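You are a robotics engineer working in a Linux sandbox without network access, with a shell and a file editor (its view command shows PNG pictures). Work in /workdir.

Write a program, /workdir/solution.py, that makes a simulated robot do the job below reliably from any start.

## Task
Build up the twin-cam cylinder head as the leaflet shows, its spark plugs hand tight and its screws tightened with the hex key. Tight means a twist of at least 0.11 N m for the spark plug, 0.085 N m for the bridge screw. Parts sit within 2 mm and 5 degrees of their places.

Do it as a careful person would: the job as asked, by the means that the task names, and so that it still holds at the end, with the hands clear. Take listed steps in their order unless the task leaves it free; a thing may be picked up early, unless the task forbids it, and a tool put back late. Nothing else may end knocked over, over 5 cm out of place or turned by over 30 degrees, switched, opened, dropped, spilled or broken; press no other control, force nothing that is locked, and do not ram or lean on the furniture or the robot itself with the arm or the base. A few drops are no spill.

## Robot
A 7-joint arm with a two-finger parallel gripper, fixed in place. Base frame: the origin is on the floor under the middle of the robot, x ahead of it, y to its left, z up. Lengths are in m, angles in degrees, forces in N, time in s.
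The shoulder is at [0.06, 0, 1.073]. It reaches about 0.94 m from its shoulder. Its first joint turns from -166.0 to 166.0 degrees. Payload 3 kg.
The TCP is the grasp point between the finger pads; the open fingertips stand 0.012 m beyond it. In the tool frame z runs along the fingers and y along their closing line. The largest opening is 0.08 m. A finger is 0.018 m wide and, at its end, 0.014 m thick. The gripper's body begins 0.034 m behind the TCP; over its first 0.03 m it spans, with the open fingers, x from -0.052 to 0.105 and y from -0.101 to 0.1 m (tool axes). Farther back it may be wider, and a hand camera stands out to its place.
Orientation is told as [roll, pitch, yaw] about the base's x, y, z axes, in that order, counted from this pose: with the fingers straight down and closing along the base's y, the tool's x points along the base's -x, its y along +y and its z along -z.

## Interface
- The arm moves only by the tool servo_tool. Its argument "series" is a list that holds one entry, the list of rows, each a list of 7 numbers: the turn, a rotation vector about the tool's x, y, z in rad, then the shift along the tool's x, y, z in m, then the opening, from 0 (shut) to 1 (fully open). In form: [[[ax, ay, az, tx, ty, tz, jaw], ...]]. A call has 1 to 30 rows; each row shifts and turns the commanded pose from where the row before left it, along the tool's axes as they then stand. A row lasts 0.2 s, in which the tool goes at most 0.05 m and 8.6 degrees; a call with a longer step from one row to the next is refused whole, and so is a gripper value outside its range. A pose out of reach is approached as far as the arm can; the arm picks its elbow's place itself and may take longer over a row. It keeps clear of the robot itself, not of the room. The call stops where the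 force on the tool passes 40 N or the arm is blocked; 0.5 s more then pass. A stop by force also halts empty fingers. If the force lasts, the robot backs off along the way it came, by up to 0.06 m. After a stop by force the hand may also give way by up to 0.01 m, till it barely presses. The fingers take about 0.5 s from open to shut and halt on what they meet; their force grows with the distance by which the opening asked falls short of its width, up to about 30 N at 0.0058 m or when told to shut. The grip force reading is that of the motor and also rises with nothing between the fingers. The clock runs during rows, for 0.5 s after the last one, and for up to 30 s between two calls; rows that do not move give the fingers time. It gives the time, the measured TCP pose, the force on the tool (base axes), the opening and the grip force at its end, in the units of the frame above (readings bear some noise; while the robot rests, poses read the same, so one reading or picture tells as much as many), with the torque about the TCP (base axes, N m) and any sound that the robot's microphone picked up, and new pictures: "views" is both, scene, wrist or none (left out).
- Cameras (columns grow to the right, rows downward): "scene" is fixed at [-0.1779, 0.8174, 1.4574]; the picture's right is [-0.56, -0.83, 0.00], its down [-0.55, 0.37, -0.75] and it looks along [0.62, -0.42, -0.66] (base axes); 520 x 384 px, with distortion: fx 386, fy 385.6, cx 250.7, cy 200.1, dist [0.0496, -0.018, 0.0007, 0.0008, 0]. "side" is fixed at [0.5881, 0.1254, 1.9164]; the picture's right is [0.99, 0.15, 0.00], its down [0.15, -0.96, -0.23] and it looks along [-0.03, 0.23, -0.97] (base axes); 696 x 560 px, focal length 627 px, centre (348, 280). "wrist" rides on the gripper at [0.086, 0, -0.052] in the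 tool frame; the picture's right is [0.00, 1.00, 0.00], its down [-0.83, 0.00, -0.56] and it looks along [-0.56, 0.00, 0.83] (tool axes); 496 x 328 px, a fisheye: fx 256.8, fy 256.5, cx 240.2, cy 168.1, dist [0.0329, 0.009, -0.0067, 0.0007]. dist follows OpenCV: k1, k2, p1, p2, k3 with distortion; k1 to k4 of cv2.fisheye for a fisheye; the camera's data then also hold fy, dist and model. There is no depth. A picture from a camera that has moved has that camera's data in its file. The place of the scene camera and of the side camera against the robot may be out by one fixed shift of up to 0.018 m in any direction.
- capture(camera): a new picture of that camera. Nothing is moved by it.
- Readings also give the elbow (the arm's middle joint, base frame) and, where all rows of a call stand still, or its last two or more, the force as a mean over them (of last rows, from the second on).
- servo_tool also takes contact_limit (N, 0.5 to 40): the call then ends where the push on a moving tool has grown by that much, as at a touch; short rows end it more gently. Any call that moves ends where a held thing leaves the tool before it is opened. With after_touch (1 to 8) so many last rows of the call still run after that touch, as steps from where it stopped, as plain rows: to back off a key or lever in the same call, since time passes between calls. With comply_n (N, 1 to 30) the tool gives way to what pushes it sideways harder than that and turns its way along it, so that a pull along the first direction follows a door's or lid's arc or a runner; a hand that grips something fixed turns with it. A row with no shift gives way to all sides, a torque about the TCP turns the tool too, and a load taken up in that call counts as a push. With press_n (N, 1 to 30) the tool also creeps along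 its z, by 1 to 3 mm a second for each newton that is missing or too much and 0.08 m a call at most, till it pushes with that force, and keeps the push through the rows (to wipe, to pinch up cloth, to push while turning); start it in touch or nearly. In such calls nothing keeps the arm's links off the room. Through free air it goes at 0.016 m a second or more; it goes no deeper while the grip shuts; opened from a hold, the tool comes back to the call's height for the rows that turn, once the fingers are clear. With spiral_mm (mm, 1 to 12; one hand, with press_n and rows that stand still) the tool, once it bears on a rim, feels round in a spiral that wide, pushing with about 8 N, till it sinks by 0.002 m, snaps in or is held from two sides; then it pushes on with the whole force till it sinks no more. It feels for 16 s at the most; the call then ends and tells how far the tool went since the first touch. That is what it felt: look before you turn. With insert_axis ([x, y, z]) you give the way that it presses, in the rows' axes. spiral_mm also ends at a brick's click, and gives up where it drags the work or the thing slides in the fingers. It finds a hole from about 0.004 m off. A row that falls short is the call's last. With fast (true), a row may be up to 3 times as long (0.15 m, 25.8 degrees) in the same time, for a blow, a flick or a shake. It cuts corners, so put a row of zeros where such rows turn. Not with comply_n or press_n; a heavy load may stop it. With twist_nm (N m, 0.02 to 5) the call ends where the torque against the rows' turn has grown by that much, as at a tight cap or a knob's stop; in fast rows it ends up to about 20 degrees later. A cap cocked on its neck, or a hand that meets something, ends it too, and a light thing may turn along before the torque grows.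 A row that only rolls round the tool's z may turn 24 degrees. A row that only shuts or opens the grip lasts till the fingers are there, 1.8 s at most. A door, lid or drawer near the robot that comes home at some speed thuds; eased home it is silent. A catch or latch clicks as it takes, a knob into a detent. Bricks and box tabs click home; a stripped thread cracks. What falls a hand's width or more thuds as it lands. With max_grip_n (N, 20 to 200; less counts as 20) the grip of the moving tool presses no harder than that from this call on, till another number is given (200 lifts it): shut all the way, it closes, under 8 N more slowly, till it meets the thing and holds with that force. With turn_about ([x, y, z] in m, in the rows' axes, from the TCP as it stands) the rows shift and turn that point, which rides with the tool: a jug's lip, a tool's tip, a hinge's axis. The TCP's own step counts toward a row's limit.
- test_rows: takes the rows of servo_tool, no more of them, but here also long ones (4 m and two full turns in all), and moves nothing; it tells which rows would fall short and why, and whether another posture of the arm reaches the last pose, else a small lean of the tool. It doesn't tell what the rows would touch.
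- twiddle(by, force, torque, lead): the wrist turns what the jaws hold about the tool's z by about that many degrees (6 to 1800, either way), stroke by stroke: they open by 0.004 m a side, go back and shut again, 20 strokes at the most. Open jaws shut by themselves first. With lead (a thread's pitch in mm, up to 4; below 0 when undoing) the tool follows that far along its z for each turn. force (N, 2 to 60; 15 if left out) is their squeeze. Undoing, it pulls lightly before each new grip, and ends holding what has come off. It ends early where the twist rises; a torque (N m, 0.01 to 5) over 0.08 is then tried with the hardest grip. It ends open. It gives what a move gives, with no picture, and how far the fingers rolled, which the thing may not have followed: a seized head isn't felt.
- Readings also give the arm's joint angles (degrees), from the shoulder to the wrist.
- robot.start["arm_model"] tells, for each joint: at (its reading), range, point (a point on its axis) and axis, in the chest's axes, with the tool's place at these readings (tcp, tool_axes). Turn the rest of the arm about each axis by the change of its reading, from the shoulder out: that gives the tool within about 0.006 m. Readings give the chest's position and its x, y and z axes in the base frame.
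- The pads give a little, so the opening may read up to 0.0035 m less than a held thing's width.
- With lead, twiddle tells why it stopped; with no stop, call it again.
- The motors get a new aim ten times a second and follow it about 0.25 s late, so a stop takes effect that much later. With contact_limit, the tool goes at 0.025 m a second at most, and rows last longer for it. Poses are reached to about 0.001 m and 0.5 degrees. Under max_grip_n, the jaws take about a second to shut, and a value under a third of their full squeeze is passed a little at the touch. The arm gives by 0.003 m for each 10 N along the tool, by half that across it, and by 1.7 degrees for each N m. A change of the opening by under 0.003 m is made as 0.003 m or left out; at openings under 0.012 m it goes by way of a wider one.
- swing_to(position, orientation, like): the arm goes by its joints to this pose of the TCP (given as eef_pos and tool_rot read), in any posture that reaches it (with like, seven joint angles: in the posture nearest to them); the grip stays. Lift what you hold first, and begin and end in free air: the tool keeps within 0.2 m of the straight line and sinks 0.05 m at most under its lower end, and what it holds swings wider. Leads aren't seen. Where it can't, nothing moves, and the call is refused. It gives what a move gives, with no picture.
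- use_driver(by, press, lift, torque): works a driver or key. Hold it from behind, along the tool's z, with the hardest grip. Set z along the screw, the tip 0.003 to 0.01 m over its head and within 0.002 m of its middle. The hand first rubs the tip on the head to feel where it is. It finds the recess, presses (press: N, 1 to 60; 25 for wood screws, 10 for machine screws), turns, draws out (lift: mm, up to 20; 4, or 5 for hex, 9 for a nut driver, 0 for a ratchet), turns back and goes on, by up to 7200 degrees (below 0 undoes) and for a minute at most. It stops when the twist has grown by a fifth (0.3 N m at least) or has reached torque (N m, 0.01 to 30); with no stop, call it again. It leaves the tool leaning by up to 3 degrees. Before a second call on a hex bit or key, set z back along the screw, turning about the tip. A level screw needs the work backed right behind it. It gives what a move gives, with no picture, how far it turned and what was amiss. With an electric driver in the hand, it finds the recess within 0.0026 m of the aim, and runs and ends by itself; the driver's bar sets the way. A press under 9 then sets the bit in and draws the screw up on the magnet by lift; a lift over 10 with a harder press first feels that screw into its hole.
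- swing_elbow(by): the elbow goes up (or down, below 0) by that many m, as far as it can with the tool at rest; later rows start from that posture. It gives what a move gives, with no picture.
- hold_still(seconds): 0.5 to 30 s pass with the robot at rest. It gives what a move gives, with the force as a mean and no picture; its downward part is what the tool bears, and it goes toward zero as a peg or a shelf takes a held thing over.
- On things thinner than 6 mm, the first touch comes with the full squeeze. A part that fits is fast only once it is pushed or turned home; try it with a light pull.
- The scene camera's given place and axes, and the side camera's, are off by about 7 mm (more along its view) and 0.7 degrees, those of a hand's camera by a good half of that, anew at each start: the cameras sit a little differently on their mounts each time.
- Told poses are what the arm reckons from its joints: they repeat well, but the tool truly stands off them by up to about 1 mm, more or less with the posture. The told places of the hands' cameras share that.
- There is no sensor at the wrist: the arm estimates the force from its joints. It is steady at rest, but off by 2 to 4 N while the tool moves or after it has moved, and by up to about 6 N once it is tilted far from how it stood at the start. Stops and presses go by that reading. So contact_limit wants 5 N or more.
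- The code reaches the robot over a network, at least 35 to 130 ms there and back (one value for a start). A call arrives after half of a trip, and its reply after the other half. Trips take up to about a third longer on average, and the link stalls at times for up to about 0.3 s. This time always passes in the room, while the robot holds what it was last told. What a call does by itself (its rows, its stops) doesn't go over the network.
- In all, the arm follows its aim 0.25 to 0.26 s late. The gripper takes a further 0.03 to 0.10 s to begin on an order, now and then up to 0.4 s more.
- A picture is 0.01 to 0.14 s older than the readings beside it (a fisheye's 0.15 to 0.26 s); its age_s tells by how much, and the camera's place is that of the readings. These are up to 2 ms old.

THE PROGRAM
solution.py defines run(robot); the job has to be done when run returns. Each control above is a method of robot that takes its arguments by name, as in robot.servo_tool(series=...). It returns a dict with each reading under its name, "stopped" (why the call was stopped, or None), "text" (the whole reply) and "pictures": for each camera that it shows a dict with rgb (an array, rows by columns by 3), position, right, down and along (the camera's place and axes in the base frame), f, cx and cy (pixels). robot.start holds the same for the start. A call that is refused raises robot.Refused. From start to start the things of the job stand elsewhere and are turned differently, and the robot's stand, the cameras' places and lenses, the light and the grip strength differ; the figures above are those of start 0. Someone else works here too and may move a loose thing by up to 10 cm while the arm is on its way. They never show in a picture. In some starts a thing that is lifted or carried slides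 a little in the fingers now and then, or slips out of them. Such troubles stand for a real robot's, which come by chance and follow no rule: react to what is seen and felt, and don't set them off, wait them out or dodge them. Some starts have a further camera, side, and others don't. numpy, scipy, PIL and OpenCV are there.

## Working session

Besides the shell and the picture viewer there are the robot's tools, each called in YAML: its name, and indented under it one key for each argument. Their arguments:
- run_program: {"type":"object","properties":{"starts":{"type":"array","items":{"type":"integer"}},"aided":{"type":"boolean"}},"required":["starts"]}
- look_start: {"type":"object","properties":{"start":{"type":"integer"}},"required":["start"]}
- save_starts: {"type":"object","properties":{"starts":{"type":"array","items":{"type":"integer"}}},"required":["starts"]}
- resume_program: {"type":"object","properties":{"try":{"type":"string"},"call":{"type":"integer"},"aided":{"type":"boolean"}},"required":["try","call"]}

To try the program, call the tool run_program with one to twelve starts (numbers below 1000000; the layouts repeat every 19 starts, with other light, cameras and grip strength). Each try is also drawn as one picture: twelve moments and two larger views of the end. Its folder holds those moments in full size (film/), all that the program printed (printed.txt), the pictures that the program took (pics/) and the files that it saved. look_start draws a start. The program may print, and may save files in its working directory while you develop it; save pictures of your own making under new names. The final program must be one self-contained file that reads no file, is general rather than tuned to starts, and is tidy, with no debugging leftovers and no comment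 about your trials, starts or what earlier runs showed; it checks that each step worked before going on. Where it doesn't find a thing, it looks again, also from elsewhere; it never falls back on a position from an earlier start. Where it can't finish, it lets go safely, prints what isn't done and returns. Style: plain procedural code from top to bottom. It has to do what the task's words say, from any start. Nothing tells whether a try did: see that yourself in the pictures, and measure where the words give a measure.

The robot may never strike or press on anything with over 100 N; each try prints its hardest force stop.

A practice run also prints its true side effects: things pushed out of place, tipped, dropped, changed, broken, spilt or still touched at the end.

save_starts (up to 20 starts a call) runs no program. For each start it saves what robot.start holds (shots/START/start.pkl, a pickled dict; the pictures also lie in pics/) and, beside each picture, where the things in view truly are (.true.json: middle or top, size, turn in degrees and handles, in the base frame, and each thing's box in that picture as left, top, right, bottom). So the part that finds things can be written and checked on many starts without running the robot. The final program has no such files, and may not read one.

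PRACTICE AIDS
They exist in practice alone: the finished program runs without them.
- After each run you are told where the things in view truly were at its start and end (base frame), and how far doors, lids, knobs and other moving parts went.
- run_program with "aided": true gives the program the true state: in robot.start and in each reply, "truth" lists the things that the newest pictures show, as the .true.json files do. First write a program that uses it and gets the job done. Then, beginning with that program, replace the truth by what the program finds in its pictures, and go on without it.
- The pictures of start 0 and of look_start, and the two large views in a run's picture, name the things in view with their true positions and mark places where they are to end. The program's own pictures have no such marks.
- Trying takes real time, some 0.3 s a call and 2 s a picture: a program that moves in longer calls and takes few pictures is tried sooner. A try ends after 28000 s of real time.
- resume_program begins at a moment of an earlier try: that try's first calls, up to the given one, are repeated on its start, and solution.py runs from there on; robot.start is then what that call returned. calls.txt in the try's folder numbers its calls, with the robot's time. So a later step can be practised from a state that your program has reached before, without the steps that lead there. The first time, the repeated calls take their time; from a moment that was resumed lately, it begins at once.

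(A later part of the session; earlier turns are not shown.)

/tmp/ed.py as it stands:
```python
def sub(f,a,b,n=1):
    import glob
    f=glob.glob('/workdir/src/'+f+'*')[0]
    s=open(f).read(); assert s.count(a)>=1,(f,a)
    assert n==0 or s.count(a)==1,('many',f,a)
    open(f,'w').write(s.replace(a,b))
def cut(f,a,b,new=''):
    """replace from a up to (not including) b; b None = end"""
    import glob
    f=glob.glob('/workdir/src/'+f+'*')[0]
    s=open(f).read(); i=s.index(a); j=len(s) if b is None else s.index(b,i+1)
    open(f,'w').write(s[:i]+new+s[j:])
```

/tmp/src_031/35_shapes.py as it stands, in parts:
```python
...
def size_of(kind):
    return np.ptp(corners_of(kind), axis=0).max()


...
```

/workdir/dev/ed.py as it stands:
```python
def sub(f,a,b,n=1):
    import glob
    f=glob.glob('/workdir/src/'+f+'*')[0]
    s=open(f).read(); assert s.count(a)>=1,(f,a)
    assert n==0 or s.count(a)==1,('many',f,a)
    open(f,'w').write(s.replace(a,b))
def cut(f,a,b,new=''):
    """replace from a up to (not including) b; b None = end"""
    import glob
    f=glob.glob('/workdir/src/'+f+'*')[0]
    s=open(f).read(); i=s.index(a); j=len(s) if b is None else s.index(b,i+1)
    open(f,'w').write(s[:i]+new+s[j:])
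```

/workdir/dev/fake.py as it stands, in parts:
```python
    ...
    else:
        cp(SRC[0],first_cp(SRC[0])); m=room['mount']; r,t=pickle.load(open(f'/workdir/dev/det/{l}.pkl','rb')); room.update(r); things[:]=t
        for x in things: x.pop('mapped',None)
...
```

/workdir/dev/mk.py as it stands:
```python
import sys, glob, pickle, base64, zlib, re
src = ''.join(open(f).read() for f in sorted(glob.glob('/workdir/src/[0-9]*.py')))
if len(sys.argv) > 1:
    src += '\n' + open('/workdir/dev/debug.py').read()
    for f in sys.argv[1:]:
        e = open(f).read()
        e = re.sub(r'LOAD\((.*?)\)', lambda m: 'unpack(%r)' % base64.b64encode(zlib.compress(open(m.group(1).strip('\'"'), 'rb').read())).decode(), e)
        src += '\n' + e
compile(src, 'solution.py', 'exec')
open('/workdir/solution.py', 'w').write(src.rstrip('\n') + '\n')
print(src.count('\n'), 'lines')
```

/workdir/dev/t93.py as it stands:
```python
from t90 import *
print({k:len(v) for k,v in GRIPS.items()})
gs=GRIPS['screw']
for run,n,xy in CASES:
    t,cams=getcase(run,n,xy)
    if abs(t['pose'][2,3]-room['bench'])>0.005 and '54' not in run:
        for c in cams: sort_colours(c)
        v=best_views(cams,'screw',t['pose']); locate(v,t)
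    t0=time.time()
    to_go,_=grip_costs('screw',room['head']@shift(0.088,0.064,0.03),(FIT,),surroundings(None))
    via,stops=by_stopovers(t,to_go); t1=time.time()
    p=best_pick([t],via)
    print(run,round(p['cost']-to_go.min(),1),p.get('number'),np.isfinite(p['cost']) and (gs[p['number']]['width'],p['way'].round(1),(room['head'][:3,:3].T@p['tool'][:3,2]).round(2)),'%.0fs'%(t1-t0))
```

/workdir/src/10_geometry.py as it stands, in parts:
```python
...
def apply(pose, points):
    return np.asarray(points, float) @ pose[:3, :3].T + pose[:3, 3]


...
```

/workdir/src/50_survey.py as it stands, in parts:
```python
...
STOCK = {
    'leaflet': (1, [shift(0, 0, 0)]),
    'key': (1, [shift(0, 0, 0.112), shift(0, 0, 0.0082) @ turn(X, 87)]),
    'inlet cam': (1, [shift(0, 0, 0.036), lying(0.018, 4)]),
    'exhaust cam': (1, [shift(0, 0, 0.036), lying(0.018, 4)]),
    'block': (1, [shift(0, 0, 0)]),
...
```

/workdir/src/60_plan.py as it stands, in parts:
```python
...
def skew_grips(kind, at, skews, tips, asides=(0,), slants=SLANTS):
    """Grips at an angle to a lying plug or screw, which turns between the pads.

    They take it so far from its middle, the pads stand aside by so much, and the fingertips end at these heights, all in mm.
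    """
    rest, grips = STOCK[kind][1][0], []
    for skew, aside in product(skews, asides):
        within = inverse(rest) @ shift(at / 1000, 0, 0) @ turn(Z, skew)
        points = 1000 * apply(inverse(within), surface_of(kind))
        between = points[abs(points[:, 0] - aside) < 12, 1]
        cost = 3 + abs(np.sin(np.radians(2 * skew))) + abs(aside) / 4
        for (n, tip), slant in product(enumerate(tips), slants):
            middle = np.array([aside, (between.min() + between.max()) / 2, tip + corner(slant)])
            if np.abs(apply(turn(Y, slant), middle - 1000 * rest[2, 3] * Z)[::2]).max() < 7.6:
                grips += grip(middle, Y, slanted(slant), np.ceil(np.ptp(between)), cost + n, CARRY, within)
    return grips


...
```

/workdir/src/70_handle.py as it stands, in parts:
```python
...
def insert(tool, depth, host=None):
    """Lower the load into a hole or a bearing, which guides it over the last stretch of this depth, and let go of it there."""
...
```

```bash
cd /workdir/dev; export OMP_NUM_THREADS=1 OPENBLAS_NUM_THREADS=1; cat > /tmp/e.py <<'EOF'
import sys; sys.path.insert(0,'/workdir/dev')
from ed import *
sub('60',"""    rest, grips = STOCK[kind][1][0], []
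""","""    rest, grips = STOCK[kind][1][0], []
    axis = 1000 * apply(rest, (size_of(kind) / 2 + at / 1000) * Z)[2] * Z
""")
sub('60',"middle - 1000 * rest[2, 3] * Z)[::2]).max() < 7.6:","middle - axis)[::2]).max() < 7.7:       # the axis lies between the pads")
EOF
python3 /tmp/e.py; python3 t93.py
```

```text
{'plug': 780, 'screw': 924, 'large tappet': 52, 'small tappet': 52, 'inlet cam': 1794, 'exhaust cam': 1794, 'bridge': 2402, 'key': 580}
028_start19 17.7 589 (np.float64(0.011), array([0., 0., 1.]), array([-0.22,  0.45, -0.87])) 15s
031_start59 16.0 585 (np.float64(0.011), array([0., 0., 1.]), array([ 0.21,  0.16, -0.97])) 15s
031_start61 17.8 741 (np.float64(0.023), array([0., 0., 1.]), array([-0.5 ,  0.01, -0.87])) 13s
030_start51 17.7 520 (np.float64(0.011), array([0., 0., 1.]), array([ 0.15, -0.57, -0.81])) 14s
031_start54 18.7 383 (np.float64(0.018), array([0., 0., 1.]), array([ 0.01,  0.26, -0.97])) 15s
030_start62 18.8 699 (np.float64(0.018), array([0., 0., 1.]), array([ 0.26, -0.03, -0.97])) 14s
031_start44 17.0 737 (np.float64(0.023), array([0., 0., 1.]), array([ 0.04,  0.26, -0.97])) 15s
031_start84 18.5 918 (np.float64(0.032), array([0., 0., 1.]), array([-0.  ,  0.01, -1.  ])) 15s
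```

```bash
cd /workdir/dev; export OMP_NUM_THREADS=1 OPENBLAS_NUM_THREADS=1; (timeout 500 python3 fake.py 0 4 13 > /tmp/f1.txt 2>&1 &) ; timeout 500 python3 fake.py 2 8 16 > /tmp/f2.txt 2>&1; sleep 20; cat /tmp/f1.txt /tmp/f2.txt | cut -c1-700; cd ..; python3 dev/mk.py dev/none.py
```

```text
0 121 s: plu plu~ down [-287. -169.] plu lar lar lar lar sma sma sma sma inl exh bri (3s) DRAG3 bridge [441. -44.] [-159.  -13.] 14 bri scr scr scr~ down [-309. -145.] scr (1s) RAKE screw [array([102., 124.])] key~ stow key s0.04 s0.10 s0.12 s0.10 stow swing_elbow scr~ down [-423. -178.] scr key stow key~ stow
4 117 s: plu~ down [-428.  -80.] plu (6s) DRAG3 plug [460. -41.] [-31.   9.] 37 plu~ down [-417.  -71.] plu lar lar lar lar sma sma sma sma inl~ stow inl exh bri (5s) DRAG3 bridge [241.  36.] [12. 59.] 11 bri scr~ down [-440.  -44.] scr scr~ down [-429.  -49.] scr scr~ down [-301.  -61.] scr scr~ down [-290.  -60.] scr key stow
13 59 s: plu plu lar lar lar lar sma sma sma sma inl exh bri bri scr scr scr~ down [-290.  114.] scr scr~ down [-294.  121.] scr key stow
2 220 s: plu~ down [-381. -138.] plu (16s) DRAG3 plug [483.  -6.] [-35. -54.] 17 plu lar lar lar lar sma sma sma sma inl exh bri bri scr ASLANT scr (0s) (1s) RAKE screw [array([ 58., 101.]), array([374.,  82.])] key s0.09 stow scr~ down [-400.  -43.] scr (0s) RAKE screw [array([ 58., 101.])] key s0.07 s0.13 s0.11 s0.08 stow scr~ down [-396.  -55.] scr key stow
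8 149 s: plu~ down [393. -56.] plu plu~ down [398. -45.] plu lar lar lar lar sma sma sma sma inl stow inl stow inl stow inl stow inl exh (3s) (3s) DRAG3 bridge [188. -11.] [36. 44.] 15 bri (3s) DRAG3 bridge [116. 151.] [ 41. -39.] 39 bri scr scr scr~ down [-274. -197.] scr (0s) RAKE screw [array([ 82., 100.])] key s0.34 stow scr~ down [-263. -181.] scr key stow
16 81 s: swing_elbow plu~ down [-294. -156.] plu plu~ down [-275. -149.] plu lar lar lar lar sma sma sma sma inl exh bri (2s) DRAG3 bridge [152. 135.] [  0. -20.] 17 bri scr scr scr~ down [-415. -101.] scr scr~ down [-274.  -72.] scr key~ stow key stow key~ stow
2382 lines
```

run_program:
  starts: [95,97,99,100,101,103,108,111,112,104,96,98]
  aided: true

```text
start 95: the program ran to its end; ended at 3791 s after 933 calls; force stops 0; side effects: none; picture: runs/032_start95/film.png
truly, at the start (base frame, m): large tappet middle [0.404, 0.539, 0.752], turned -155.0 degrees; large tappet middle [0.351, 0.584, 0.752], turned -72.0 degrees; large tappet middle [0.489, 0.376, 0.752], turned 19.0 degrees; large tappet middle [0.26, 0.649, 0.752], turned 178.0 degrees; small tappet middle [0.361, 0.445, 0.752], turned -87.0 degrees; small tappet middle [0.471, 0.293, 0.752], turned -98.0 degrees; small tappet middle [0.419, 0.474, 0.752], turned 132.0 degrees; small tappet middle [0.214, 0.744, 0.752], turned -170.0 degrees; inlet camshaft middle [0.407, 0.655, 0.776], turned -40.0 degrees; exhaust camshaft middle [0.462, 0.713, 0.776], turned -40.0 degrees; bearing bridge middle [0.791, 0.272, 0.749], turned 74.0 degrees; bearing bridge middle [0.925, 0.088, 0.749], turned -130.0 degrees; spark plug middle [0.543, 0.181, 0.75], turned 136.0 degrees; spark plug middle [0.739, 0.202, 0.75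], turned -145.0 degrees; bridge screw middle [0.803, 0.447, 0.744], turned 114.0 degrees; bridge screw middle [0.672, 0.107, 0.744], turned 27.0 degrees
truly, at the end (base frame, m): large tappet middle [0.632, 0.504, 0.819], turned -50.0 degrees; large tappet middle [0.716, 0.42, 0.819], turned -177.0 degrees; large tappet middle [0.657, 0.479, 0.819], turned 173.0 degrees; large tappet middle [0.691, 0.445, 0.819], turned 54.0 degrees; small tappet middle [0.655, 0.359, 0.819], turned 117.0 degrees; small tappet middle [0.571, 0.443, 0.819], turned -102.0 degrees; small tappet middle [0.631, 0.383, 0.819], turned -111.0 degrees; small tappet middle [0.596, 0.418, 0.819], turned -114.0 degrees; inlet camshaft middle [0.664, 0.471, 0.844], turned -45.0 degrees; exhaust camshaft middle [0.607, 0.407, 0.844], turned -45.0 degrees; bearing bridge middle [0.581, 0.493, 0.853], turned -45.0 degrees; bearing bridge middle [0.706, 0.369, 0.853], turned 135.0 degrees; spark plug middle [0.614, 0.461, 0.848], turned 166.0 degrees; spark plug middle [0.673, 0.402, 0.848], turned -163.0 degrees; bridge screw middle [0.751, 0.414, 0.853], turned 138.0 degrees; bridge screw middle [0.536, 0.448, 0.853], turned -115.0 degrees
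933 end t=3791 cpu=329

start 97: the program ran to its end; ended at 3215 s after 859 calls; force stops 0; side effects: none; picture: runs/032_start97/film.png
truly, at the start (base frame, m): large tappet middle [0.574, 0.169, 0.752], turned -38.0 degrees; large tappet middle [0.496, 0.015, 0.752], turned 67.0 degrees; large tappet middle [0.548, 0.299, 0.752], turned 24.0 degrees; large tappet middle [0.485, 0.118, 0.752], turned 28.0 degrees; small tappet middle [0.718, 0.321, 0.752], turned -123.0 degrees; small tappet middle [0.463, -0.135, 0.752], turned -45.0 degrees; small tappet middle [0.55, 0.041, 0.752], turned 28.0 degrees; small tappet middle [0.524, -0.124, 0.752], turned 35.0 degrees; inlet camshaft middle [0.677, 0.13, 0.776], turned -102.0 degrees; exhaust camshaft middle [0.754, 0.108, 0.776], turned -102.0 degrees; bearing bridge middle [0.471, -0.232, 0.749], turned 63.0 degrees; bearing bridge middle [0.647, -0.388, 0.749], turned -73.0 degrees; spark plug middle [0.654, -0.633, 0.75], turned -103.0 degrees; spark plug middle [0.706, -0.297, 0.75], turned -107.0 degrees; bridge screw middle [0.601, -0.452, 0.744], turned 108.0 degrees; bridge screw middle [0.442, -0.559, 0.744], turned 105.0 degrees
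truly, at the end (base frame, m): large tappet middle [0.703, -0.175, 0.819], turned -6.0 degrees; large tappet middle [0.703, -0.09, 0.819], turned 97.0 degrees; large tappet middle [0.703, -0.21, 0.819], turned -16.0 degrees; large tappet middle [0.703, -0.125, 0.819], turned -122.0 degrees; small tappet middle [0.617, -0.091, 0.819], turned -130.0 degrees; small tappet middle [0.617, -0.126, 0.819], turned -5.0 degrees; small tappet middle [0.617, -0.175, 0.819], turned 77.0 degrees; small tappet middle [0.617, -0.21, 0.819], turned 94.0 degrees; inlet camshaft middle [0.703, -0.137, 0.844], turned -90.0 degrees; exhaust camshaft middle [0.617, -0.142, 0.844], turned -90.0 degrees; bearing bridge middle [0.66, -0.062, 0.853], turned -90.0 degrees; bearing bridge middle [0.66, -0.238, 0.853], turned -90.0 degrees; spark plug middle [0.66, -0.108, 0.848], turned 121.0 degrees; spark plug middle [0.66, -0.192, 0.848], turned -77.0 degrees; bridge screw middle [0.724, -0.062, 0.853], turned -70.0 degrees; bridge screw middle [0.596, -0.062, 0.853], turned 172.0 degrees
190 Trying again: the large tappet has slipped out of the fingers
205 Trying again: the large tappet has slipped out of the fingers
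859 end t=3215 cpu=469

start 99: the program ran to its end; ended at 915 s after 297 calls; force stops 0; side effects: ch plug1 on the floor; picture: runs/032_start99/film.png
truly, at the start (base frame, m): large tappet middle [0.247, 0.514, 0.752], turned 118.0 degrees; large tappet middle [0.357, 0.166, 0.752], turned 91.0 degrees; large tappet middle [0.298, 0.244, 0.752], turned 130.0 degrees; large tappet middle [0.447, 0.033, 0.752], turned -43.0 degrees; small tappet middle [0.257, 0.335, 0.752], turned -64.0 degrees; small tappet middle [0.445, 0.281, 0.752], turned 146.0 degrees; small tappet middle [0.343, 0.373, 0.752], turned 21.0 degrees; small tappet middle [0.348, 0.268, 0.752], turned -93.0 degrees; inlet camshaft middle [0.509, 0.291, 0.759], turned -136.0 degrees; exhaust camshaft middle [0.473, 0.486, 0.776], turned -44.0 degrees; bearing bridge middle [0.58, -0.093, 0.749], turned -125.0 degrees; bearing bridge middle [0.804, 0.04, 0.749], turned -57.0 degrees; spark plug middle [0.905, -0.17, 0.75], turned 9.0 degrees; spark plug middle [0.538, 0.081, 0.75], turned -54.0 degrees; bridge screw middle [0.736, 0.266, 0.744], turned 17.0 degrees; bridge screw middle [0.76, 0.074, 0.744], turned -25.0 degrees
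truly, at the end (base frame, m): large tappet middle [0.247, 0.514, 0.752], turned 118.0 degrees; large tappet middle [0.357, 0.166, 0.752], turned 91.0 degrees; large tappet middle [0.298, 0.244, 0.752], turned 130.0 degrees; large tappet middle [0.447, 0.033, 0.752], turned -43.0 degrees; small tappet middle [0.257, 0.335, 0.752], turned -64.0 degrees; small tappet middle [0.445, 0.281, 0.752], turned 146.0 degrees; small tappet middle [0.343, 0.373, 0.752], turned 21.0 degrees; small tappet middle [0.348, 0.268, 0.752], turned -93.0 degrees; inlet camshaft middle [0.509, 0.291, 0.759], turned -136.0 degrees; exhaust camshaft middle [0.473, 0.486, 0.776], turned -44.0 degrees; bearing bridge middle [0.58, -0.093, 0.749], turned -125.0 degrees; bearing bridge middle [0.804, 0.04, 0.749], turned -57.0 degrees; spark plug middle [0.272, -0.034, 0.01], turned 167.0 degrees; spark plug middle [0.578, 0.214, 0.848], turned 65.0 degrees; bridge screw middle [0.736, 0.266, 0.744], turned 17.0 degrees; bridge screw middle [0.76, 0.074, 0.744], turned -25.0 degrees
190 Trying again: the plug has slipped out of the fingers
296 Stopped: no plug is to be found
297 Not done: plug, 1 not fitted and 0 not known to be tight
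297 Not done: large tappet, 4 not fitted and 0 not known to be tight
297 Not done: small tappet, 4 not fitted and 0 not known to be tight
297 Not done: inlet cam, 1 not fitted and 0 not known to be tight
297 Not done: exhaust cam, 1 not fitted and 0 not known to be tight
297 Not done: bridge, 2 not fitted and 0 not known to be tight
297 Not done: screw, 4 not fitted and 0 not known to be tight
297 end t=914 cpu=173

start 100: the program ran to its end; ended at 2541 s after 718 calls; force stops 0; side effects: none; picture: runs/032_start100/film.png
truly, at the start (base frame, m): large tappet middle [0.164, 0.689, 0.752], turned 18.0 degrees; large tappet middle [0.081, 0.703, 0.752], turned -157.0 degrees; large tappet middle [0.141, 0.765, 0.752], turned 60.0 degrees; large tappet middle [0.161, 0.573, 0.752], turned -133.0 degrees; small tappet middle [0.322, 0.38, 0.752], turned 39.0 degrees; small tappet middle [0.273, 0.588, 0.752], turned -98.0 degrees; small tappet middle [0.038, 0.665, 0.752], turned 115.0 degrees; small tappet middle [0.242, 0.524, 0.752], turned -25.0 degrees; inlet camshaft middle [0.279, 0.753, 0.776], turned -56.0 degrees; exhaust camshaft middle [0.348, 0.793, 0.776], turned -56.0 degrees; bearing bridge middle [0.626, 0.398, 0.749], turned -30.0 degrees; bearing bridge middle [0.665, 0.252, 0.749], turned -120.0 degrees; spark plug middle [0.733, 0.438, 0.75], turned 53.0 degrees; spark plug middle [0.416, 0.361, 0.75], turned 76.0 degrees; bridge screw middle [0.346, 0.622, 0.744], turned -177.0 degrees; bridge screw middle [0.292, 0.491, 0.744], turned -155.0 degrees
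truly, at the end (base frame, m): large tappet middle [0.514, 0.551, 0.819], turned -27.0 degrees; large tappet middle [0.479, 0.585, 0.819], turned -19.0 degrees; large tappet middle [0.455, 0.61, 0.819], turned 25.0 degrees; large tappet middle [0.539, 0.526, 0.819], turned 2.0 degrees; small tappet middle [0.419, 0.525, 0.819], turned -167.0 degrees; small tappet middle [0.453, 0.49, 0.819], turned 116.0 degrees; small tappet middle [0.394, 0.549, 0.819], turned 160.0 degrees; small tappet middle [0.478, 0.465, 0.819], turned 10.0 degrees; inlet camshaft middle [0.487, 0.578, 0.844], turned -45.0 degrees; exhaust camshaft middle [0.43, 0.513, 0.844], turned -45.0 degrees; bearing bridge middle [0.404, 0.6, 0.853], turned 135.0 degrees; bearing bridge middle [0.529, 0.475, 0.853], turned 135.0 degrees; spark plug middle [0.437, 0.567, 0.848], turned 45.0 degrees; spark plug middle [0.496, 0.508, 0.848], turned -141.0 degrees; bridge screw middle [0.574, 0.521, 0.853], turned -4.0 degrees; bridge screw middle [0.449, 0.645, 0.853], turned -122.0 degrees
487 Trying again: the screw has slipped out of the fingers
591 Trying again: the screw has slipped out of the fingers
718 end t=2541 cpu=254

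start 101: the program ran to its end; ended at 3182 s after 836 calls; force stops 2, the hardest at 40 N; side effects: none; picture: runs/032_start101/film.png
truly, at the start (base frame, m): large tappet middle [-0.003, 0.774, 0.752], turned 58.0 degrees; large tappet middle [0.0, 0.614, 0.752], turned -48.0 degrees; large tappet middle [0.116, 0.53, 0.752], turned -3.0 degrees; large tappet middle [0.289, 0.369, 0.752], turned 97.0 degrees; small tappet middle [0.17, 0.468, 0.752], turned 35.0 degrees; small tappet middle [0.009, 0.519, 0.752], turned -141.0 degrees; small tappet middle [0.063, 0.727, 0.752], turned 97.0 degrees; small tappet middle [0.096, 0.469, 0.752], turned -155.0 degrees; inlet camshaft middle [0.527, 0.562, 0.759], turned 138.0 degrees; exhaust camshaft middle [0.327, 0.736, 0.758], turned -48.0 degrees; bearing bridge middle [0.543, 0.304, 0.749], turned 59.0 degrees; bearing bridge middle [0.479, 0.268, 0.749], turned -137.0 degrees; spark plug middle [0.45, 0.093, 0.75], turned -143.0 degrees; spark plug middle [0.675, 0.094, 0.75], turned -111.0 degrees; bridge screw middle [0.387, 0.354, 0.752], turned -36.0 degrees; bridge screw middle [0.647, 0.437, 0.744], turned 22.0 degrees
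truly, at the end (base frame, m): large tappet middle [0.409, 0.515, 0.819], turned 32.0 degrees; large tappet middle [0.384, 0.539, 0.819], turned -83.0 degrees; large tappet middle [0.444, 0.48, 0.819], turned 103.0 degrees; large tappet middle [0.468, 0.455, 0.819], turned -148.0 degrees; small tappet middle [0.383, 0.419, 0.819], turned -92.0 degrees; small tappet middle [0.323, 0.478, 0.819], turned -56.0 degrees; small tappet middle [0.348, 0.454, 0.819], turned -139.0 degrees; small tappet middle [0.408, 0.395, 0.819], turned -159.0 degrees; inlet camshaft middle [0.417, 0.507, 0.844], turned -45.0 degrees; exhaust camshaft middle [0.359, 0.443, 0.844], turned -45.0 degrees; bearing bridge middle [0.334, 0.529, 0.853], turned 135.0 degrees; bearing bridge middle [0.458, 0.405, 0.853], turned -44.0 degrees; spark plug middle [0.366, 0.497, 0.848], turned -61.0 degrees; spark plug middle [0.426, 0.437, 0.848], turned -35.0 degrees; bridge screw middle [0.503, 0.45, 0.853], turned 59.0 degrees; bridge screw middle [0.413, 0.359, 0.853], turned -87.0 degrees
600 Trying again: the screw lies where neither the hand nor the key gets at it
621 Trying again: the screw lies where neither the hand nor the key gets at it
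836 end t=3182 cpu=763

start 103: the program ran to its end; ended at 2832 s after 796 calls; force stops 0; side effects: none; picture: runs/032_start103/film.png
truly, at the start (base frame, m): large tappet middle [0.178, 0.667, 0.752], turned 35.0 degrees; large tappet middle [0.231, 0.63, 0.752], turned 92.0 degrees; large tappet middle [0.1, 0.568, 0.752], turned 7.0 degrees; large tappet middle [0.001, 0.736, 0.752], turned -62.0 degrees; small tappet middle [0.089, 0.642, 0.752], turned -172.0 degrees; small tappet middle [0.181, 0.765, 0.752], turned -34.0 degrees; small tappet middle [0.038, 0.612, 0.752], turned 150.0 degrees; small tappet middle [0.151, 0.61, 0.752], turned -106.0 degrees; inlet camshaft middle [0.319, 0.398, 0.759], turned 152.0 degrees; exhaust camshaft middle [0.352, 0.807, 0.776], turned -49.0 degrees; bearing bridge middle [0.592, 0.396, 0.749], turned 141.0 degrees; bearing bridge middle [0.655, 0.563, 0.749], turned 47.0 degrees; spark plug middle [0.741, 0.166, 0.75], turned -162.0 degrees; spark plug middle [0.699, 0.423, 0.75], turned -61.0 degrees; bridge screw middle [0.596, 0.551, 0.749], turned 71.0 degrees; bridge screw middle [0.479, 0.33, 0.744], turned -78.0 degrees
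truly, at the end (base frame, m): large tappet middle [0.48, 0.585, 0.819], turned -10.0 degrees; large tappet middle [0.539, 0.526, 0.819], turned 138.0 degrees; large tappet middle [0.515, 0.551, 0.819], turned 1.0 degrees; large tappet middle [0.455, 0.61, 0.819], turned 43.0 degrees; small tappet middle [0.454, 0.49, 0.819], turned 163.0 degrees; small tappet middle [0.479, 0.465, 0.819], turned 100.0 degrees; small tappet middle [0.394, 0.549, 0.819], turned -134.0 degrees; small tappet middle [0.419, 0.525, 0.819], turned -11.0 degrees; inlet camshaft middle [0.487, 0.578, 0.844], turned -45.0 degrees; exhaust camshaft middle [0.431, 0.513, 0.844], turned -45.0 degrees; bearing bridge middle [0.404, 0.599, 0.853], turned 135.0 degrees; bearing bridge middle [0.529, 0.475, 0.853], turned 134.0 degrees; spark plug middle [0.437, 0.567, 0.848], turned -84.0 degrees; spark plug middle [0.496, 0.508, 0.848], turned -163.0 degrees; bridge screw middle [0.574, 0.52, 0.853], turned 159.0 degrees; bridge screw middle [0.484, 0.43, 0.853], turned -97.0 degrees
796 end t=2832 cpu=322

start 108: the program ran to its end; ended at 2267 s after 598 calls; force stops 0; side effects: none; picture: runs/032_start108/film.png
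truly, at the start (base frame, m): large tappet middle [0.489, 0.507, 0.752], turned 161.0 degrees; large tappet middle [0.156, 0.441, 0.752], turned -132.0 degrees; large tappet middle [0.272, 0.236, 0.752], turned -39.0 degrees; large tappet middle [0.066, 0.529, 0.752], turned -6.0 degrees; small tappet middle [-0.007, 0.488, 0.752], turned -30.0 degrees; small tappet middle [0.288, 0.652, 0.752], turned 153.0 degrees; small tappet middle [0.27, 0.352, 0.752], turned -64.0 degrees; small tappet middle [0.186, 0.322, 0.752], turned 42.0 degrees; inlet camshaft middle [0.196, 0.508, 0.776], turned -41.0 degrees; exhaust camshaft middle [0.253, 0.564, 0.776], turned -41.0 degrees; bearing bridge middle [0.6, 0.164, 0.749], turned 7.0 degrees; bearing bridge middle [0.763, 0.198, 0.749], turned 9.0 degrees; spark plug middle [0.376, 0.13, 0.75], turned 29.0 degrees; spark plug middle [0.512, -0.039, 0.75], turned 42.0 degrees; bridge screw middle [0.402, 0.174, 0.744], turned -170.0 degrees; bridge screw middle [0.667, 0.102, 0.744], turned 83.0 degrees
truly, at the end (base frame, m): large tappet middle [0.539, 0.314, 0.819], turned 106.0 degrees; large tappet middle [0.48, 0.373, 0.819], turned 13.0 degrees; large tappet middle [0.514, 0.339, 0.819], turned 39.0 degrees; large tappet middle [0.455, 0.398, 0.819], turned -89.0 degrees; small tappet middle [0.419, 0.312, 0.819], turned 144.0 degrees; small tappet middle [0.394, 0.337, 0.819], turned 88.0 degrees; small tappet middle [0.453, 0.278, 0.819], turned 20.0 degrees; small tappet middle [0.479, 0.253, 0.819], turned -83.0 degrees; inlet camshaft middle [0.487, 0.366, 0.844], turned -45.0 degrees; exhaust camshaft middle [0.431, 0.3, 0.844], turned -45.0 degrees; bearing bridge middle [0.529, 0.263, 0.853], turned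 -45.0 degrees; bearing bridge middle [0.404, 0.388, 0.853], turned 136.0 degrees; spark plug middle [0.437, 0.355, 0.848], turned 179.0 degrees; spark plug middle [0.496, 0.296, 0.848], turned -159.0 degrees; bridge screw middle [0.574, 0.309, 0.853], turned -113.0 degrees; bridge screw middle [0.45, 0.433, 0.853], turned 117.0 degrees
598 end t=2267 cpu=163

start 111: the program ran to its end; ended at 2629 s after 698 calls; force stops 0; side effects: none; picture: runs/032_start111/film.png
truly, at the start (base frame, m): large tappet middle [0.229, 0.493, 0.752], turned -58.0 degrees; large tappet middle [0.148, 0.494, 0.752], turned 127.0 degrees; large tappet middle [0.439, 0.178, 0.752], turned 142.0 degrees; large tappet middle [0.305, 0.513, 0.752], turned 67.0 degrees; small tappet middle [0.466, 0.259, 0.752], turned -177.0 degrees; small tappet middle [0.409, 0.412, 0.752], turned 77.0 degrees; small tappet middle [0.342, 0.312, 0.752], turned -109.0 degrees; small tappet middle [0.234, 0.608, 0.752], turned 56.0 degrees; inlet camshaft middle [0.404, 0.55, 0.776], turned -28.0 degrees; exhaust camshaft middle [0.447, 0.618, 0.776], turned -28.0 degrees; bearing bridge middle [0.811, 0.313, 0.749], turned 46.0 degrees; bearing bridge middle [0.766, 0.136, 0.749], turned 27.0 degrees; spark plug middle [0.884, 0.177, 0.75], turned -122.0 degrees; spark plug middle [0.743, 0.269, 0.75], turned 125.0 degrees; bridge screw middle [0.491, 0.195, 0.744], turned -94.0 degrees; bridge screw middle [0.47, 0.315, 0.748], turned -10.0 degrees
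truly, at the end (base frame, m): large tappet middle [0.597, 0.398, 0.819], turned -24.0 degrees; large tappet middle [0.621, 0.373, 0.819], turned -18.0 degrees; large tappet middle [0.656, 0.339, 0.819], turned 127.0 degrees; large tappet middle [0.681, 0.314, 0.819], turned -179.0 degrees; small tappet middle [0.62, 0.253, 0.819], turned -124.0 degrees; small tappet middle [0.561, 0.312, 0.819], turned -60.0 degrees; small tappet middle [0.536, 0.337, 0.819], turned 66.0 degrees; small tappet middle [0.595, 0.278, 0.819], turned 81.0 degrees; inlet camshaft middle [0.629, 0.365, 0.844], turned -45.0 degrees; exhaust camshaft middle [0.572, 0.301, 0.844], turned -45.0 degrees; bearing bridge middle [0.67, 0.263, 0.853], turned 135.0 degrees; bearing bridge middle [0.546, 0.388, 0.853], turned -45.0 degrees; spark plug middle [0.578, 0.355, 0.848], turned 169.0 degrees; spark plug middle [0.638, 0.296, 0.848], turned -156.0 degrees; bridge screw middle [0.501, 0.342, 0.853], turned -146.0 degrees; bridge screw middle [0.716, 0.308, 0.853], turned -160.0 degrees
698 end t=2629 cpu=258

start 112: the program ran to its end; ended at 2450 s after 606 calls; force stops 0; side effects: none; picture: runs/032_start112/film.png
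truly, at the start (base frame, m): large tappet middle [0.135, 0.526, 0.752], turned -132.0 degrees; large tappet middle [0.048, 0.518, 0.752], turned -93.0 degrees; large tappet middle [-0.056, 0.599, 0.752], turned -40.0 degrees; large tappet middle [0.335, 0.8, 0.752], turned -174.0 degrees; small tappet middle [0.066, 0.62, 0.752], turned 123.0 degrees; small tappet middle [0.309, 0.609, 0.752], turned -87.0 degrees; small tappet middle [0.137, 0.455, 0.752], turned 6.0 degrees; small tappet middle [0.26, 0.366, 0.752], turned -162.0 degrees; inlet camshaft middle [0.155, 0.669, 0.776], turned -42.0 degrees; exhaust camshaft middle [0.212, 0.725, 0.776], turned -42.0 degrees; bearing bridge middle [0.583, 0.302, 0.749], turned 118.0 degrees; bearing bridge middle [0.546, 0.195, 0.749], turned -131.0 degrees; spark plug middle [0.356, 0.279, 0.75], turned 79.0 degrees; spark plug middle [0.639, 0.069, 0.75], turned 179.0 degrees; bridge screw middle [0.754, 0.294, 0.744], turned -136.0 degrees; bridge screw middle [0.295, 0.255, 0.744], turned -111.0 degrees
truly, at the end (base frame, m): large tappet middle [0.409, 0.515, 0.819], turned 32.0 degrees; large tappet middle [0.384, 0.539, 0.819], turned -129.0 degrees; large tappet middle [0.444, 0.48, 0.819], turned 17.0 degrees; large tappet middle [0.468, 0.455, 0.819], turned -108.0 degrees; small tappet middle [0.348, 0.454, 0.819], turned -121.0 degrees; small tappet middle [0.408, 0.394, 0.819], turned 138.0 degrees; small tappet middle [0.323, 0.478, 0.819], turned -167.0 degrees; small tappet middle [0.383, 0.419, 0.819], turned -6.0 degrees; inlet camshaft middle [0.417, 0.507, 0.844], turned -45.0 degrees; exhaust camshaft middle [0.36, 0.442, 0.844], turned -45.0 degrees; bearing bridge middle [0.458, 0.405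, 0.853], turned -45.0 degrees; bearing bridge middle [0.333, 0.529, 0.853], turned 135.0 degrees; spark plug middle [0.426, 0.437, 0.848], turned -154.0 degrees; spark plug middle [0.366, 0.497, 0.848], turned -30.0 degrees; bridge screw middle [0.288, 0.484, 0.853], turned -100.0 degrees; bridge screw middle [0.379, 0.574, 0.853], turned -82.0 degrees
606 end t=2450 cpu=182

start 104: the program ran to its end; ended at 2630 s after 762 calls; force stops 0; side effects: none; picture: runs/032_start104/film.png
truly, at the start (base frame, m): large tappet middle [0.91, 0.201, 0.752], turned -8.0 degrees; large tappet middle [0.492, 0.073, 0.752], turned -99.0 degrees; large tappet middle [0.577, 0.109, 0.752], turned 121.0 degrees; large tappet middle [0.493, -0.127, 0.752], turned 1.0 degrees; small tappet middle [0.585, 0.216, 0.752], turned 120.0 degrees; small tappet middle [0.577, -0.068, 0.752], turned 104.0 degrees; small tappet middle [0.551, 0.358, 0.752], turned 141.0 degrees; small tappet middle [0.782, 0.384, 0.752], turned 20.0 degrees; inlet camshaft middle [0.668, 0.062, 0.759], turned -4.0 degrees; exhaust camshaft middle [0.771, 0.217, 0.776], turned -90.0 degrees; bearing bridge middle [0.732, -0.271, 0.749], turned -80.0 degrees; bearing bridge middle [0.741, -0.359, 0.749], turned -108.0 degrees; spark plug middle [0.483, -0.322, 0.75], turned 29.0 degrees; spark plug middle [0.599, -0.251, 0.75], turned -115.0 degrees; bridge screw middle [0.704, -0.461, 0.744], turned -124.0 degrees; bridge screw middle [0.541, -0.539, 0.744], turned -126.0 degrees
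truly, at the end (base frame, m): large tappet middle [0.753, -0.16, 0.819], turned -77.0 degrees; large tappet middle [0.753, -0.076, 0.819], turned 49.0 degrees; large tappet middle [0.753, -0.124, 0.819], turned 120.0 degrees; large tappet middle [0.753, -0.04, 0.819], turned 63.0 degrees; small tappet middle [0.667, -0.04, 0.819], turned 19.0 degrees; small tappet middle [0.667, -0.125, 0.819], turned 74.0 degrees; small tappet middle [0.667, -0.076, 0.819], turned -68.0 degrees; small tappet middle [0.667, -0.16, 0.819], turned 142.0 degrees; inlet camshaft middle [0.753, -0.087, 0.844], turned -90.0 degrees; exhaust camshaft middle [0.667, -0.093, 0.844], turned -90.0 degrees; bearing bridge middle [0.71, -0.188, 0.853], turned -90.0 degrees; bearing bridge middle [0.71, -0.012, 0.853], turned 90.0 degrees; spark plug middle [0.71, -0.058, 0.848], turned 14.0 degrees; spark plug middle [0.71, -0.142, 0.848], turned 150.0 degrees; bridge screw middle [0.646, -0.188, 0.853], turned -168.0 degrees; bridge screw middle [0.646, -0.012, 0.853], turned 144.0 degrees
762 end t=2630 cpu=255

start 96: the program ran to its end; ended at 2792 s after 747 calls; force stops 0; side effects: none; picture: runs/032_start96/film.png
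truly, at the start (base frame, m): large tappet middle [0.366, 0.365, 0.752], turned 148.0 degrees; large tappet middle [0.199, 0.619, 0.752], turned -76.0 degrees; large tappet middle [0.185, 0.526, 0.752], turned 27.0 degrees; large tappet middle [0.358, 0.572, 0.752], turned -173.0 degrees; small tappet middle [0.273, 0.396, 0.752], turned 69.0 degrees; small tappet middle [0.434, 0.261, 0.752], turned -97.0 degrees; small tappet middle [0.414, 0.505, 0.752], turned -99.0 degrees; small tappet middle [0.253, 0.474, 0.752], turned 162.0 degrees; inlet camshaft middle [0.429, 0.638, 0.776], turned -40.0 degrees; exhaust camshaft middle [0.485, 0.696, 0.776], turned -40.0 degrees; bearing bridge middle [0.731, 0.226, 0.749], turned 134.0 degrees; bearing bridge middle [0.819, 0.242, 0.749], turned -52.0 degrees; spark plug middle [0.82, 0.376, 0.75], turned -96.0 degrees; spark plug middle [0.503, 0.229, 0.75], turned 114.0 degrees; bridge screw middle [0.449, 0.349, 0.744], turned -117.0 degrees; bridge screw middle [0.573, 0.117, 0.744], turned 125.0 degrees
truly, at the end (base frame, m): large tappet middle [0.597, 0.468, 0.819], turned 135.0 degrees; large tappet middle [0.68, 0.384, 0.819], turned 29.0 degrees; large tappet middle [0.621, 0.444, 0.819], turned -79.0 degrees; large tappet middle [0.656, 0.409, 0.819], turned 71.0 degrees; small tappet middle [0.536, 0.408, 0.819], turned 145.0 degrees; small tappet middle [0.595, 0.348, 0.819], turned -12.0 degrees; small tappet middle [0.62, 0.324, 0.819], turned 116.0 degrees; small tappet middle [0.56, 0.383, 0.819], turned 27.0 degrees; inlet camshaft middle [0.629, 0.436, 0.844], turned -45.0 degrees; exhaust camshaft middle [0.572, 0.371, 0.844], turned -45.0 degrees; bearing bridge middle [0.546, 0.458,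 0.853], turned -46.0 degrees; bearing bridge middle [0.671, 0.334, 0.853], turned -45.0 degrees; spark plug middle [0.638, 0.366, 0.848], turned -164.0 degrees; spark plug middle [0.578, 0.426, 0.848], turned 166.0 degrees; bridge screw middle [0.716, 0.379, 0.853], turned -109.0 degrees; bridge screw middle [0.591, 0.503, 0.853], turned 113.0 degrees
408 Trying again: the bridge has slid in the fingers
747 end t=2792 cpu=235

start 98: the program ran to its end; ended at 2110 s after 691 calls; force stops 0; side effects: none; picture: runs/032_start98/film.png
truly, at the start (base frame, m): large tappet middle [0.527, 0.426, 0.752], turned -138.0 degrees; large tappet middle [0.495, 0.291, 0.752], turned 83.0 degrees; large tappet middle [0.531, 0.23, 0.752], turned 154.0 degrees; large tappet middle [0.539, 0.355, 0.752], turned -178.0 degrees; small tappet middle [0.469, 0.192, 0.752], turned 174.0 degrees; small tappet middle [0.689, 0.407, 0.752], turned -86.0 degrees; small tappet middle [0.42, 0.192, 0.752], turned -82.0 degrees; small tappet middle [0.54, 0.495, 0.752], turned 117.0 degrees; inlet camshaft middle [0.49, 0.039, 0.759], turned 88.0 degrees; exhaust camshaft middle [0.761, 0.251, 0.776], turned -103.0 degrees; bearing bridge middle [0.676, -0.292, 0.749], turned -105.0 degrees; bearing bridge middle [0.726, -0.226, 0.749], turned 78.0 degrees; spark plug middle [0.545, -0.041, 0.75], turned -19.0 degrees; spark plug middle [0.599, -0.193, 0.75], turned 7.0 degrees; bridge screw middle [0.429, -0.112, 0.744], turned -172.0 degrees; bridge screw middle [0.667, -0.143, 0.744], turned 104.0 degrees
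truly, at the end (base frame, m): large tappet middle [0.703, -0.059, 0.819], turned 88.0 degrees; large tappet middle [0.703, 0.059, 0.819], turned -47.0 degrees; large tappet middle [0.703, 0.025, 0.819], turned -17.0 degrees; large tappet middle [0.703, -0.024, 0.819], turned -178.0 degrees; small tappet middle [0.617, 0.025, 0.819], turned -81.0 degrees; small tappet middle [0.617, -0.06, 0.819], turned -156.0 degrees; small tappet middle [0.617, -0.025, 0.819], turned 9.0 degrees; small tappet middle [0.617, 0.06, 0.819], turned -3.0 degrees; inlet camshaft middle [0.703, 0.013, 0.844], turned -90.0 degrees; exhaust camshaft middle [0.617, 0.008, 0.844], turned -90.0 degrees; bearing bridge middle [0.66, -0.088, 0.854], turned -90.0 degrees; bearing bridge middle [0.66, 0.088, 0.854], turned -90.0 degrees; spark plug middle [0.66, -0.042, 0.848], turned 61.0 degrees; spark plug middle [0.66, 0.042, 0.848], turned -106.0 degrees; bridge screw middle [0.596, 0.088, 0.859], turned 119.0 degrees; bridge screw middle [0.645, -0.124, 0.744], turned 116.0 degrees
195 Trying again: the large tappet has slipped out of the fingers
468 Trying again: the fingers did not get hold of the screw
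528 Trying again: the screw has slipped out of the fingers
566 Trying again: the fingers did not get hold of the screw
572 Trying again: the screw lies where neither the hand nor the key gets at it
580 Trying again: the arm did not get there: stopped in row 4: the held thing left the tool; the commanded pose is now the measured one
638 Trying again: the screw lies where neither the hand nor the key gets at it
644 Trying again: the screw lies where neither the hand nor the key gets at it
650 Trying again: the screw lies where neither the hand nor the key gets at it
650 Stopped: a step failed again and again
691 Not done: screw, 1 not fitted and 3 not known to be tight
691 end t=2110 cpu=700
```

```bash
cd /workdir; cp -r src /tmp/src_032; W=170 dev/lg 032_start99 100 215 'refit\|forget\|look_round\|recover' | head -70; awk '$1>=183 && $1<=191' runs/032_start99/all.txt | cut -c1-260
```

```text
 101 269 lower -> -0.0003916 <-42.5 0.5 51.6|0 0 -1> off [-0. 0.7 -0.4]
 102 330 * twiddle <-42.9 0.5 47.3|-0.01 0.01 -1> fingers rolled: 1080.0 | strokes: 7
 103 402 * twiddle <-46.0 -0.0 43.7|-0.02 0 -1> fingers rolled: 823.0 | strokes: 7 | stopped: the twist at the wrist rose to the torque asked for
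 106 406 sits -> True 
 106 406 tighten_plug -> True 
 106 406 install plug <42.0 0.0 -12.0|0 0 1> 0.006 0.006
 106 406 best_pick -> {cost=inf} 
 106 406 best_pick -> {cost=inf} 
 106 406 plan_drag -> {thing=plug<429.4 -18.4 -71.7|0.81 -0.58 0> grip=grip(use 3 w 0) tool=<475.1 -58.0 -52.0|0.29 0.63 -0.72> step=<-331.4 -551.6 -822.0|0 0 1> cost=38.
 106 406 drag {thing=plug<429.4 -18.4 -71.7|0.81 -0.58 0> grip=grip(use 3 w 0) tool=<475.1 -58.0 -52.0|0.29 0.63 -0.72> step=<-331.4 -551.6 -822.0|0 0 1> cost=38.46}
 106 406 approach plug<429.4 -18.4 -71.7|0.81 -0.58 0> <475.1 -58.0 -52.0|0.29 0.63 -0.72> 0
 111 428 lower -> -0.0002107 <474.6 -59.3 -52.1|0.30 0.62 -0.73> off [-0.3 -0.2 -0.2]
 112 430 * servo_tool <446.8 -52.7 -63.9|0.31 0.62 -0.72> 
 114 432 find_again plug<401.5 -12.4 -71.6|0.81 -0.59 0>
 120 451 FOUND plug<415.4 -8.7 -71.7|0.83 -0.56 0> TRUE-me [-0.8 0.4 -0.3] tilt 90 me 90.0
 120 451 best_pick -> {cost=inf} 
 120 451 best_pick -> {cost=inf} 
 120 451 plan_drag -> {thing=plug<415.4 -8.7 -71.7|0.83 -0.56 0> grip=grip(use 3 w 0) tool=<437.6 -25.4 -46.8|0.05 0.68 -0.73> step=<-291.2 -573.0 -822.0|0 0 1> cost=38.5
 120 451 drag {thing=plug<415.4 -8.7 -71.7|0.83 -0.56 0> grip=grip(use 3 w 0) tool=<437.6 -25.4 -46.8|0.05 0.68 -0.73> step=<-291.2 -573.0 -822.0|0 0 1> cost=38.5}
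 120 451 approach plug<415.4 -8.7 -71.7|0.83 -0.56 0> <437.6 -25.4 -46.8|0.05 0.68 -0.73> 0
 126 477 lower -> 0.0003521 <438.5 -26.4 -46.4|0.05 0.68 -0.73> off [ 0.3 -0.8 0.4]
 127 479 * servo_tool <447.7 -37.9 -46.5|0.05 0.69 -0.73> 
 128 480 find_again plug<424.7 -20.7 -71.7|0.83 -0.56 0>
 135 507 FOUND plug<424.2 -20.2 -71.8|0.83 -0.55 0> TRUE-me [-1.3 0.4 -0.2] tilt 90 me 90.0
 135 507 best_pick -> {cost=inf} 
 135 507 best_pick -> {cost=inf} 
 135 507 plan_drag -> {thing=plug<424.2 -20.2 -71.8|0.83 -0.55 0> grip=grip(use 3 w 0) tool=<463.9 -49.2 -50.9|0.11 0.62 -0.78> step=<-325.6 -543.4 -822.0|0 0 1> cost=48.
 135 507 drag {thing=plug<424.2 -20.2 -71.8|0.83 -0.55 0> grip=grip(use 3 w 0) tool=<463.9 -49.2 -50.9|0.11 0.62 -0.78> step=<-325.6 -543.4 -822.0|0 0 1> cost=48.03}
 135 507 approach plug<424.2 -20.2 -71.8|0.83 -0.55 0> <463.9 -49.2 -50.9|0.11 0.62 -0.78> 0
 140 530 lower -> -0.0003986 <464.1 -49.1 -51.2|0.10 0.62 -0.78> off [ 0.3 -0.5 -0.4]
 141 532 * servo_tool <441.5 -33.7 -52.5|0.11 0.62 -0.78> 
 143 534 find_again plug<400.8 -5.2 -71.7|0.84 -0.54 0>
 149 553 FOUND plug<400.7 -4.4 -71.6|0.84 -0.55 0> TRUE-me [-1.3 0.6 -0.4] tilt 90 me 90.0
 149 553 best_pick -> {cost=inf} 
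 149 553 best_pick -> {cost=inf} 
 149 553 plan_drag -> {thing=plug<400.7 -4.4 -71.6|0.84 -0.55 0> grip=grip(use 3 w 0) tool=<439.1 -37.0 -54.7|0.19 0.29 -0.94> step=<-272.0 -598.5 -822.0|0 0 1> cost=31.0
 149 553 drag {thing=plug<400.7 -4.4 -71.6|0.84 -0.55 0> grip=grip(use 3 w 0) tool=<439.1 -37.0 -54.7|0.19 0.29 -0.94> step=<-272.0 -598.5 -822.0|0 0 1> cost=31.07}
 149 553 approach plug<400.7 -4.4 -71.6|0.84 -0.55 0> <439.1 -37.0 -54.7|0.19 0.29 -0.94> 0
 154 574 lower -> -0.0001542 <437.3 -37.7 -54.8|0.19 0.29 -0.94> off [-1.2 1. -0.2]
 155 577 * servo_tool <467.5 -74.4 -56.3|0.19 0.29 -0.94> 
 157 579 find_again plug<430.6 -41.8 -71.6|0.84 -0.55 0>
 163 597 FOUND plug<428.1 -41.5 -71.7|0.86 -0.51 0> TRUE-me [-0.6 0.2 -0.3] tilt 90 me 90.0
 163 597 best_pick -> {cost=inf} 
 163 597 best_pick -> {cost=18.94 thing=plug<428.1 -41.5 -71.7|0.86 -0.51 0> number=254 tool=<458.7 -64.2 -66.5|0.17 0.29 -0.94> way=} 
 163 597 approach plug<428.1 -41.5 -71.7|0.86 -0.51 0> <458.7 -64.2 -66.5|0.17 0.29 -0.94> 0.08 
 168 612 lower -> 0.000697 <458.3 -64.7 -65.5|0.17 0.30 -0.94> off [-0.5 -0.1 0.7]
 169 613 grasp -> None grip(use 1 w 76) n254 open 75.6
 174 628 lower -> 0.004747 <-411.5 -66.5 -60.9|0.09 -0.15 -0.98> off [0.6 0.7 4.7]
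 176 630 find_again plug<-377.0 -50.3 -67.5|-0.86 -0.50 0>
 182 646 FOUND plug<-377.1 -49.6 -71.8|-0.86 -0.52 0> TRUE-me [-0.7 0.5 -0.2] tilt 90 me 90.0
 182 646 best_pick -> {cost=4.468 thing=plug<-377.1 -49.6 -71.8|-0.86 -0.52 0> number=4 tool=<-421.4 -76.3 -65.3|0.49 0.30 -0.82> way=} 
 182 646 approach plug<-377.1 -49.6 -71.8|-0.86 -0.52 0> <-421.4 -76.3 -65.3|0.49 0.30 -0.82> 0.019 
 187 656 lower -> -0.001356 <-421.9 -76.4 -66.6|0.49 0.30 -0.82> off [-0.4 0.1 -1.4]
 188 657 grasp -> None grip(use 0 w 12) n4 open 10.9
 189 658 insert <48.1 -2.2 45.7|-0.77 0.28 -0.57> 0.006
 190 664 * servo_tool <47.3 -0.8 90.9|-0.77 0.28 -0.58> stopped in row 25: the held thing left the tool; the commanded pose is now the measured one
 190 664 PRINT Trying again: the plug has slipped out of the fingers
 191 665 find_again plug<42.6 0.8 -119.9|0 0 1>
 197 683 search -> None missing ['plug']
 206 705 search -> None missing ['plug']
 212 721 second_look -> False 
 212 721 take_stock [[-0.17 0.27 ..] [-0.02 0.35 [0.42 0.25 -0.25 -0.42]] [0.12 0.27 ..]]
183 servo_tool 649.3 <-421.5 -76.7 -20.1|0.49 0.30 -0.82> rot [  0.1  34.9 166.2] F [-2.4  4.   0.1] T [-0.17, -0.2, -0.03] open 80.0 g 0.1 J [ 35  27  37 136 -77  52 -31] {} 9 
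184 servo_tool 650.2 <-421.5 -76.7 -20.0|0.49 0.29 -0.82> rot [  0.1  34.9 166.1] F [-2.6  3.8  0.3] T [-0.14, -0.21, -0.01] open 80.0 g 0.1 J [ 35  27  37 136 -77  52 -31] {'views': 'wrist'} 2 
185 servo_tool 651.9 <-421.5 -76.7 -20.0|0.49 0.29 -0.82> rot [  0.1  34.9 166.1] F [-2.6  3.8  0.2] T [-0.14, -0.21, 0.0] open 18.9 g 0.1 J [ 35  27  37 136 -77  52 -31] {} 3 
186 servo_tool 652.6 <-421.0 -75.8 -26.1|0.49 0.29 -0.82> rot [  0.1  35.  166.1] F [-3.8  3.   0.7] T [-0.06, -0.34, 0.12] open 18.9 g 0.1 J [ 36  28  37 135 -78  52 -30] {} 1 
187 servo_tool 656.0 <-421.9 -76.4 -66.6|0.49 0.30 -0.82> rot [  0.1  34.9 166.2] F [-3.7  2.2 -0.3] T [-0.08, -0.3, 0.25] open 18.9 g 0.1 J [ 38  35  34 132 -83  53 -26] {'contact_limit': 6} 14 
188 servo_tool 657.3 <-421.7 -76.2 -66.7|0.49 0.30 -0.82> rot [ -0.2  35.2 165.6] F [-3.8  2.9  1.1] T [-0.08, -0.3, 0.24] open 10.9 g 42.1 J [ 38  35  33 132 -83  53 -25] {} 3 
189 servo_tool 658.2 <-421.5 -76.1 -41.6|0.49 0.30 -0.82> rot [ -0.2  35.1 165.6] F [-1.9  2.2  0.4] T [-0.08, -0.27, 0.1] open 10.9 g 42.1 J [ 37  30  35 134 -80  53 -28] {} 2 
190 servo_tool 663.6 <47.3 -0.8 90.9|-0.77 0.28 -0.58> rot [  0.2 -54.9 115. ] F [-0.3  0.6 -0.2] T [-0.16, 0.12, 0.42] open 0.0 g 32.4 J [ -33   42   41  101   26   70 -125] {} 25 stopped in row 25: the held thing left the tool; the commanded pose is now the 
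191 servo_tool 665.0 <46.9 -0.7 91.1|-0.77 0.28 -0.58> rot [  0.2 -54.9 115. ] F [-1.4  0.7  0.4] T [-0.26, 0.04, 0.28] open 19.0 g 0.1 J [ -33   42   41  101   26   70 -125] {} 3 heard: thud, thud
```

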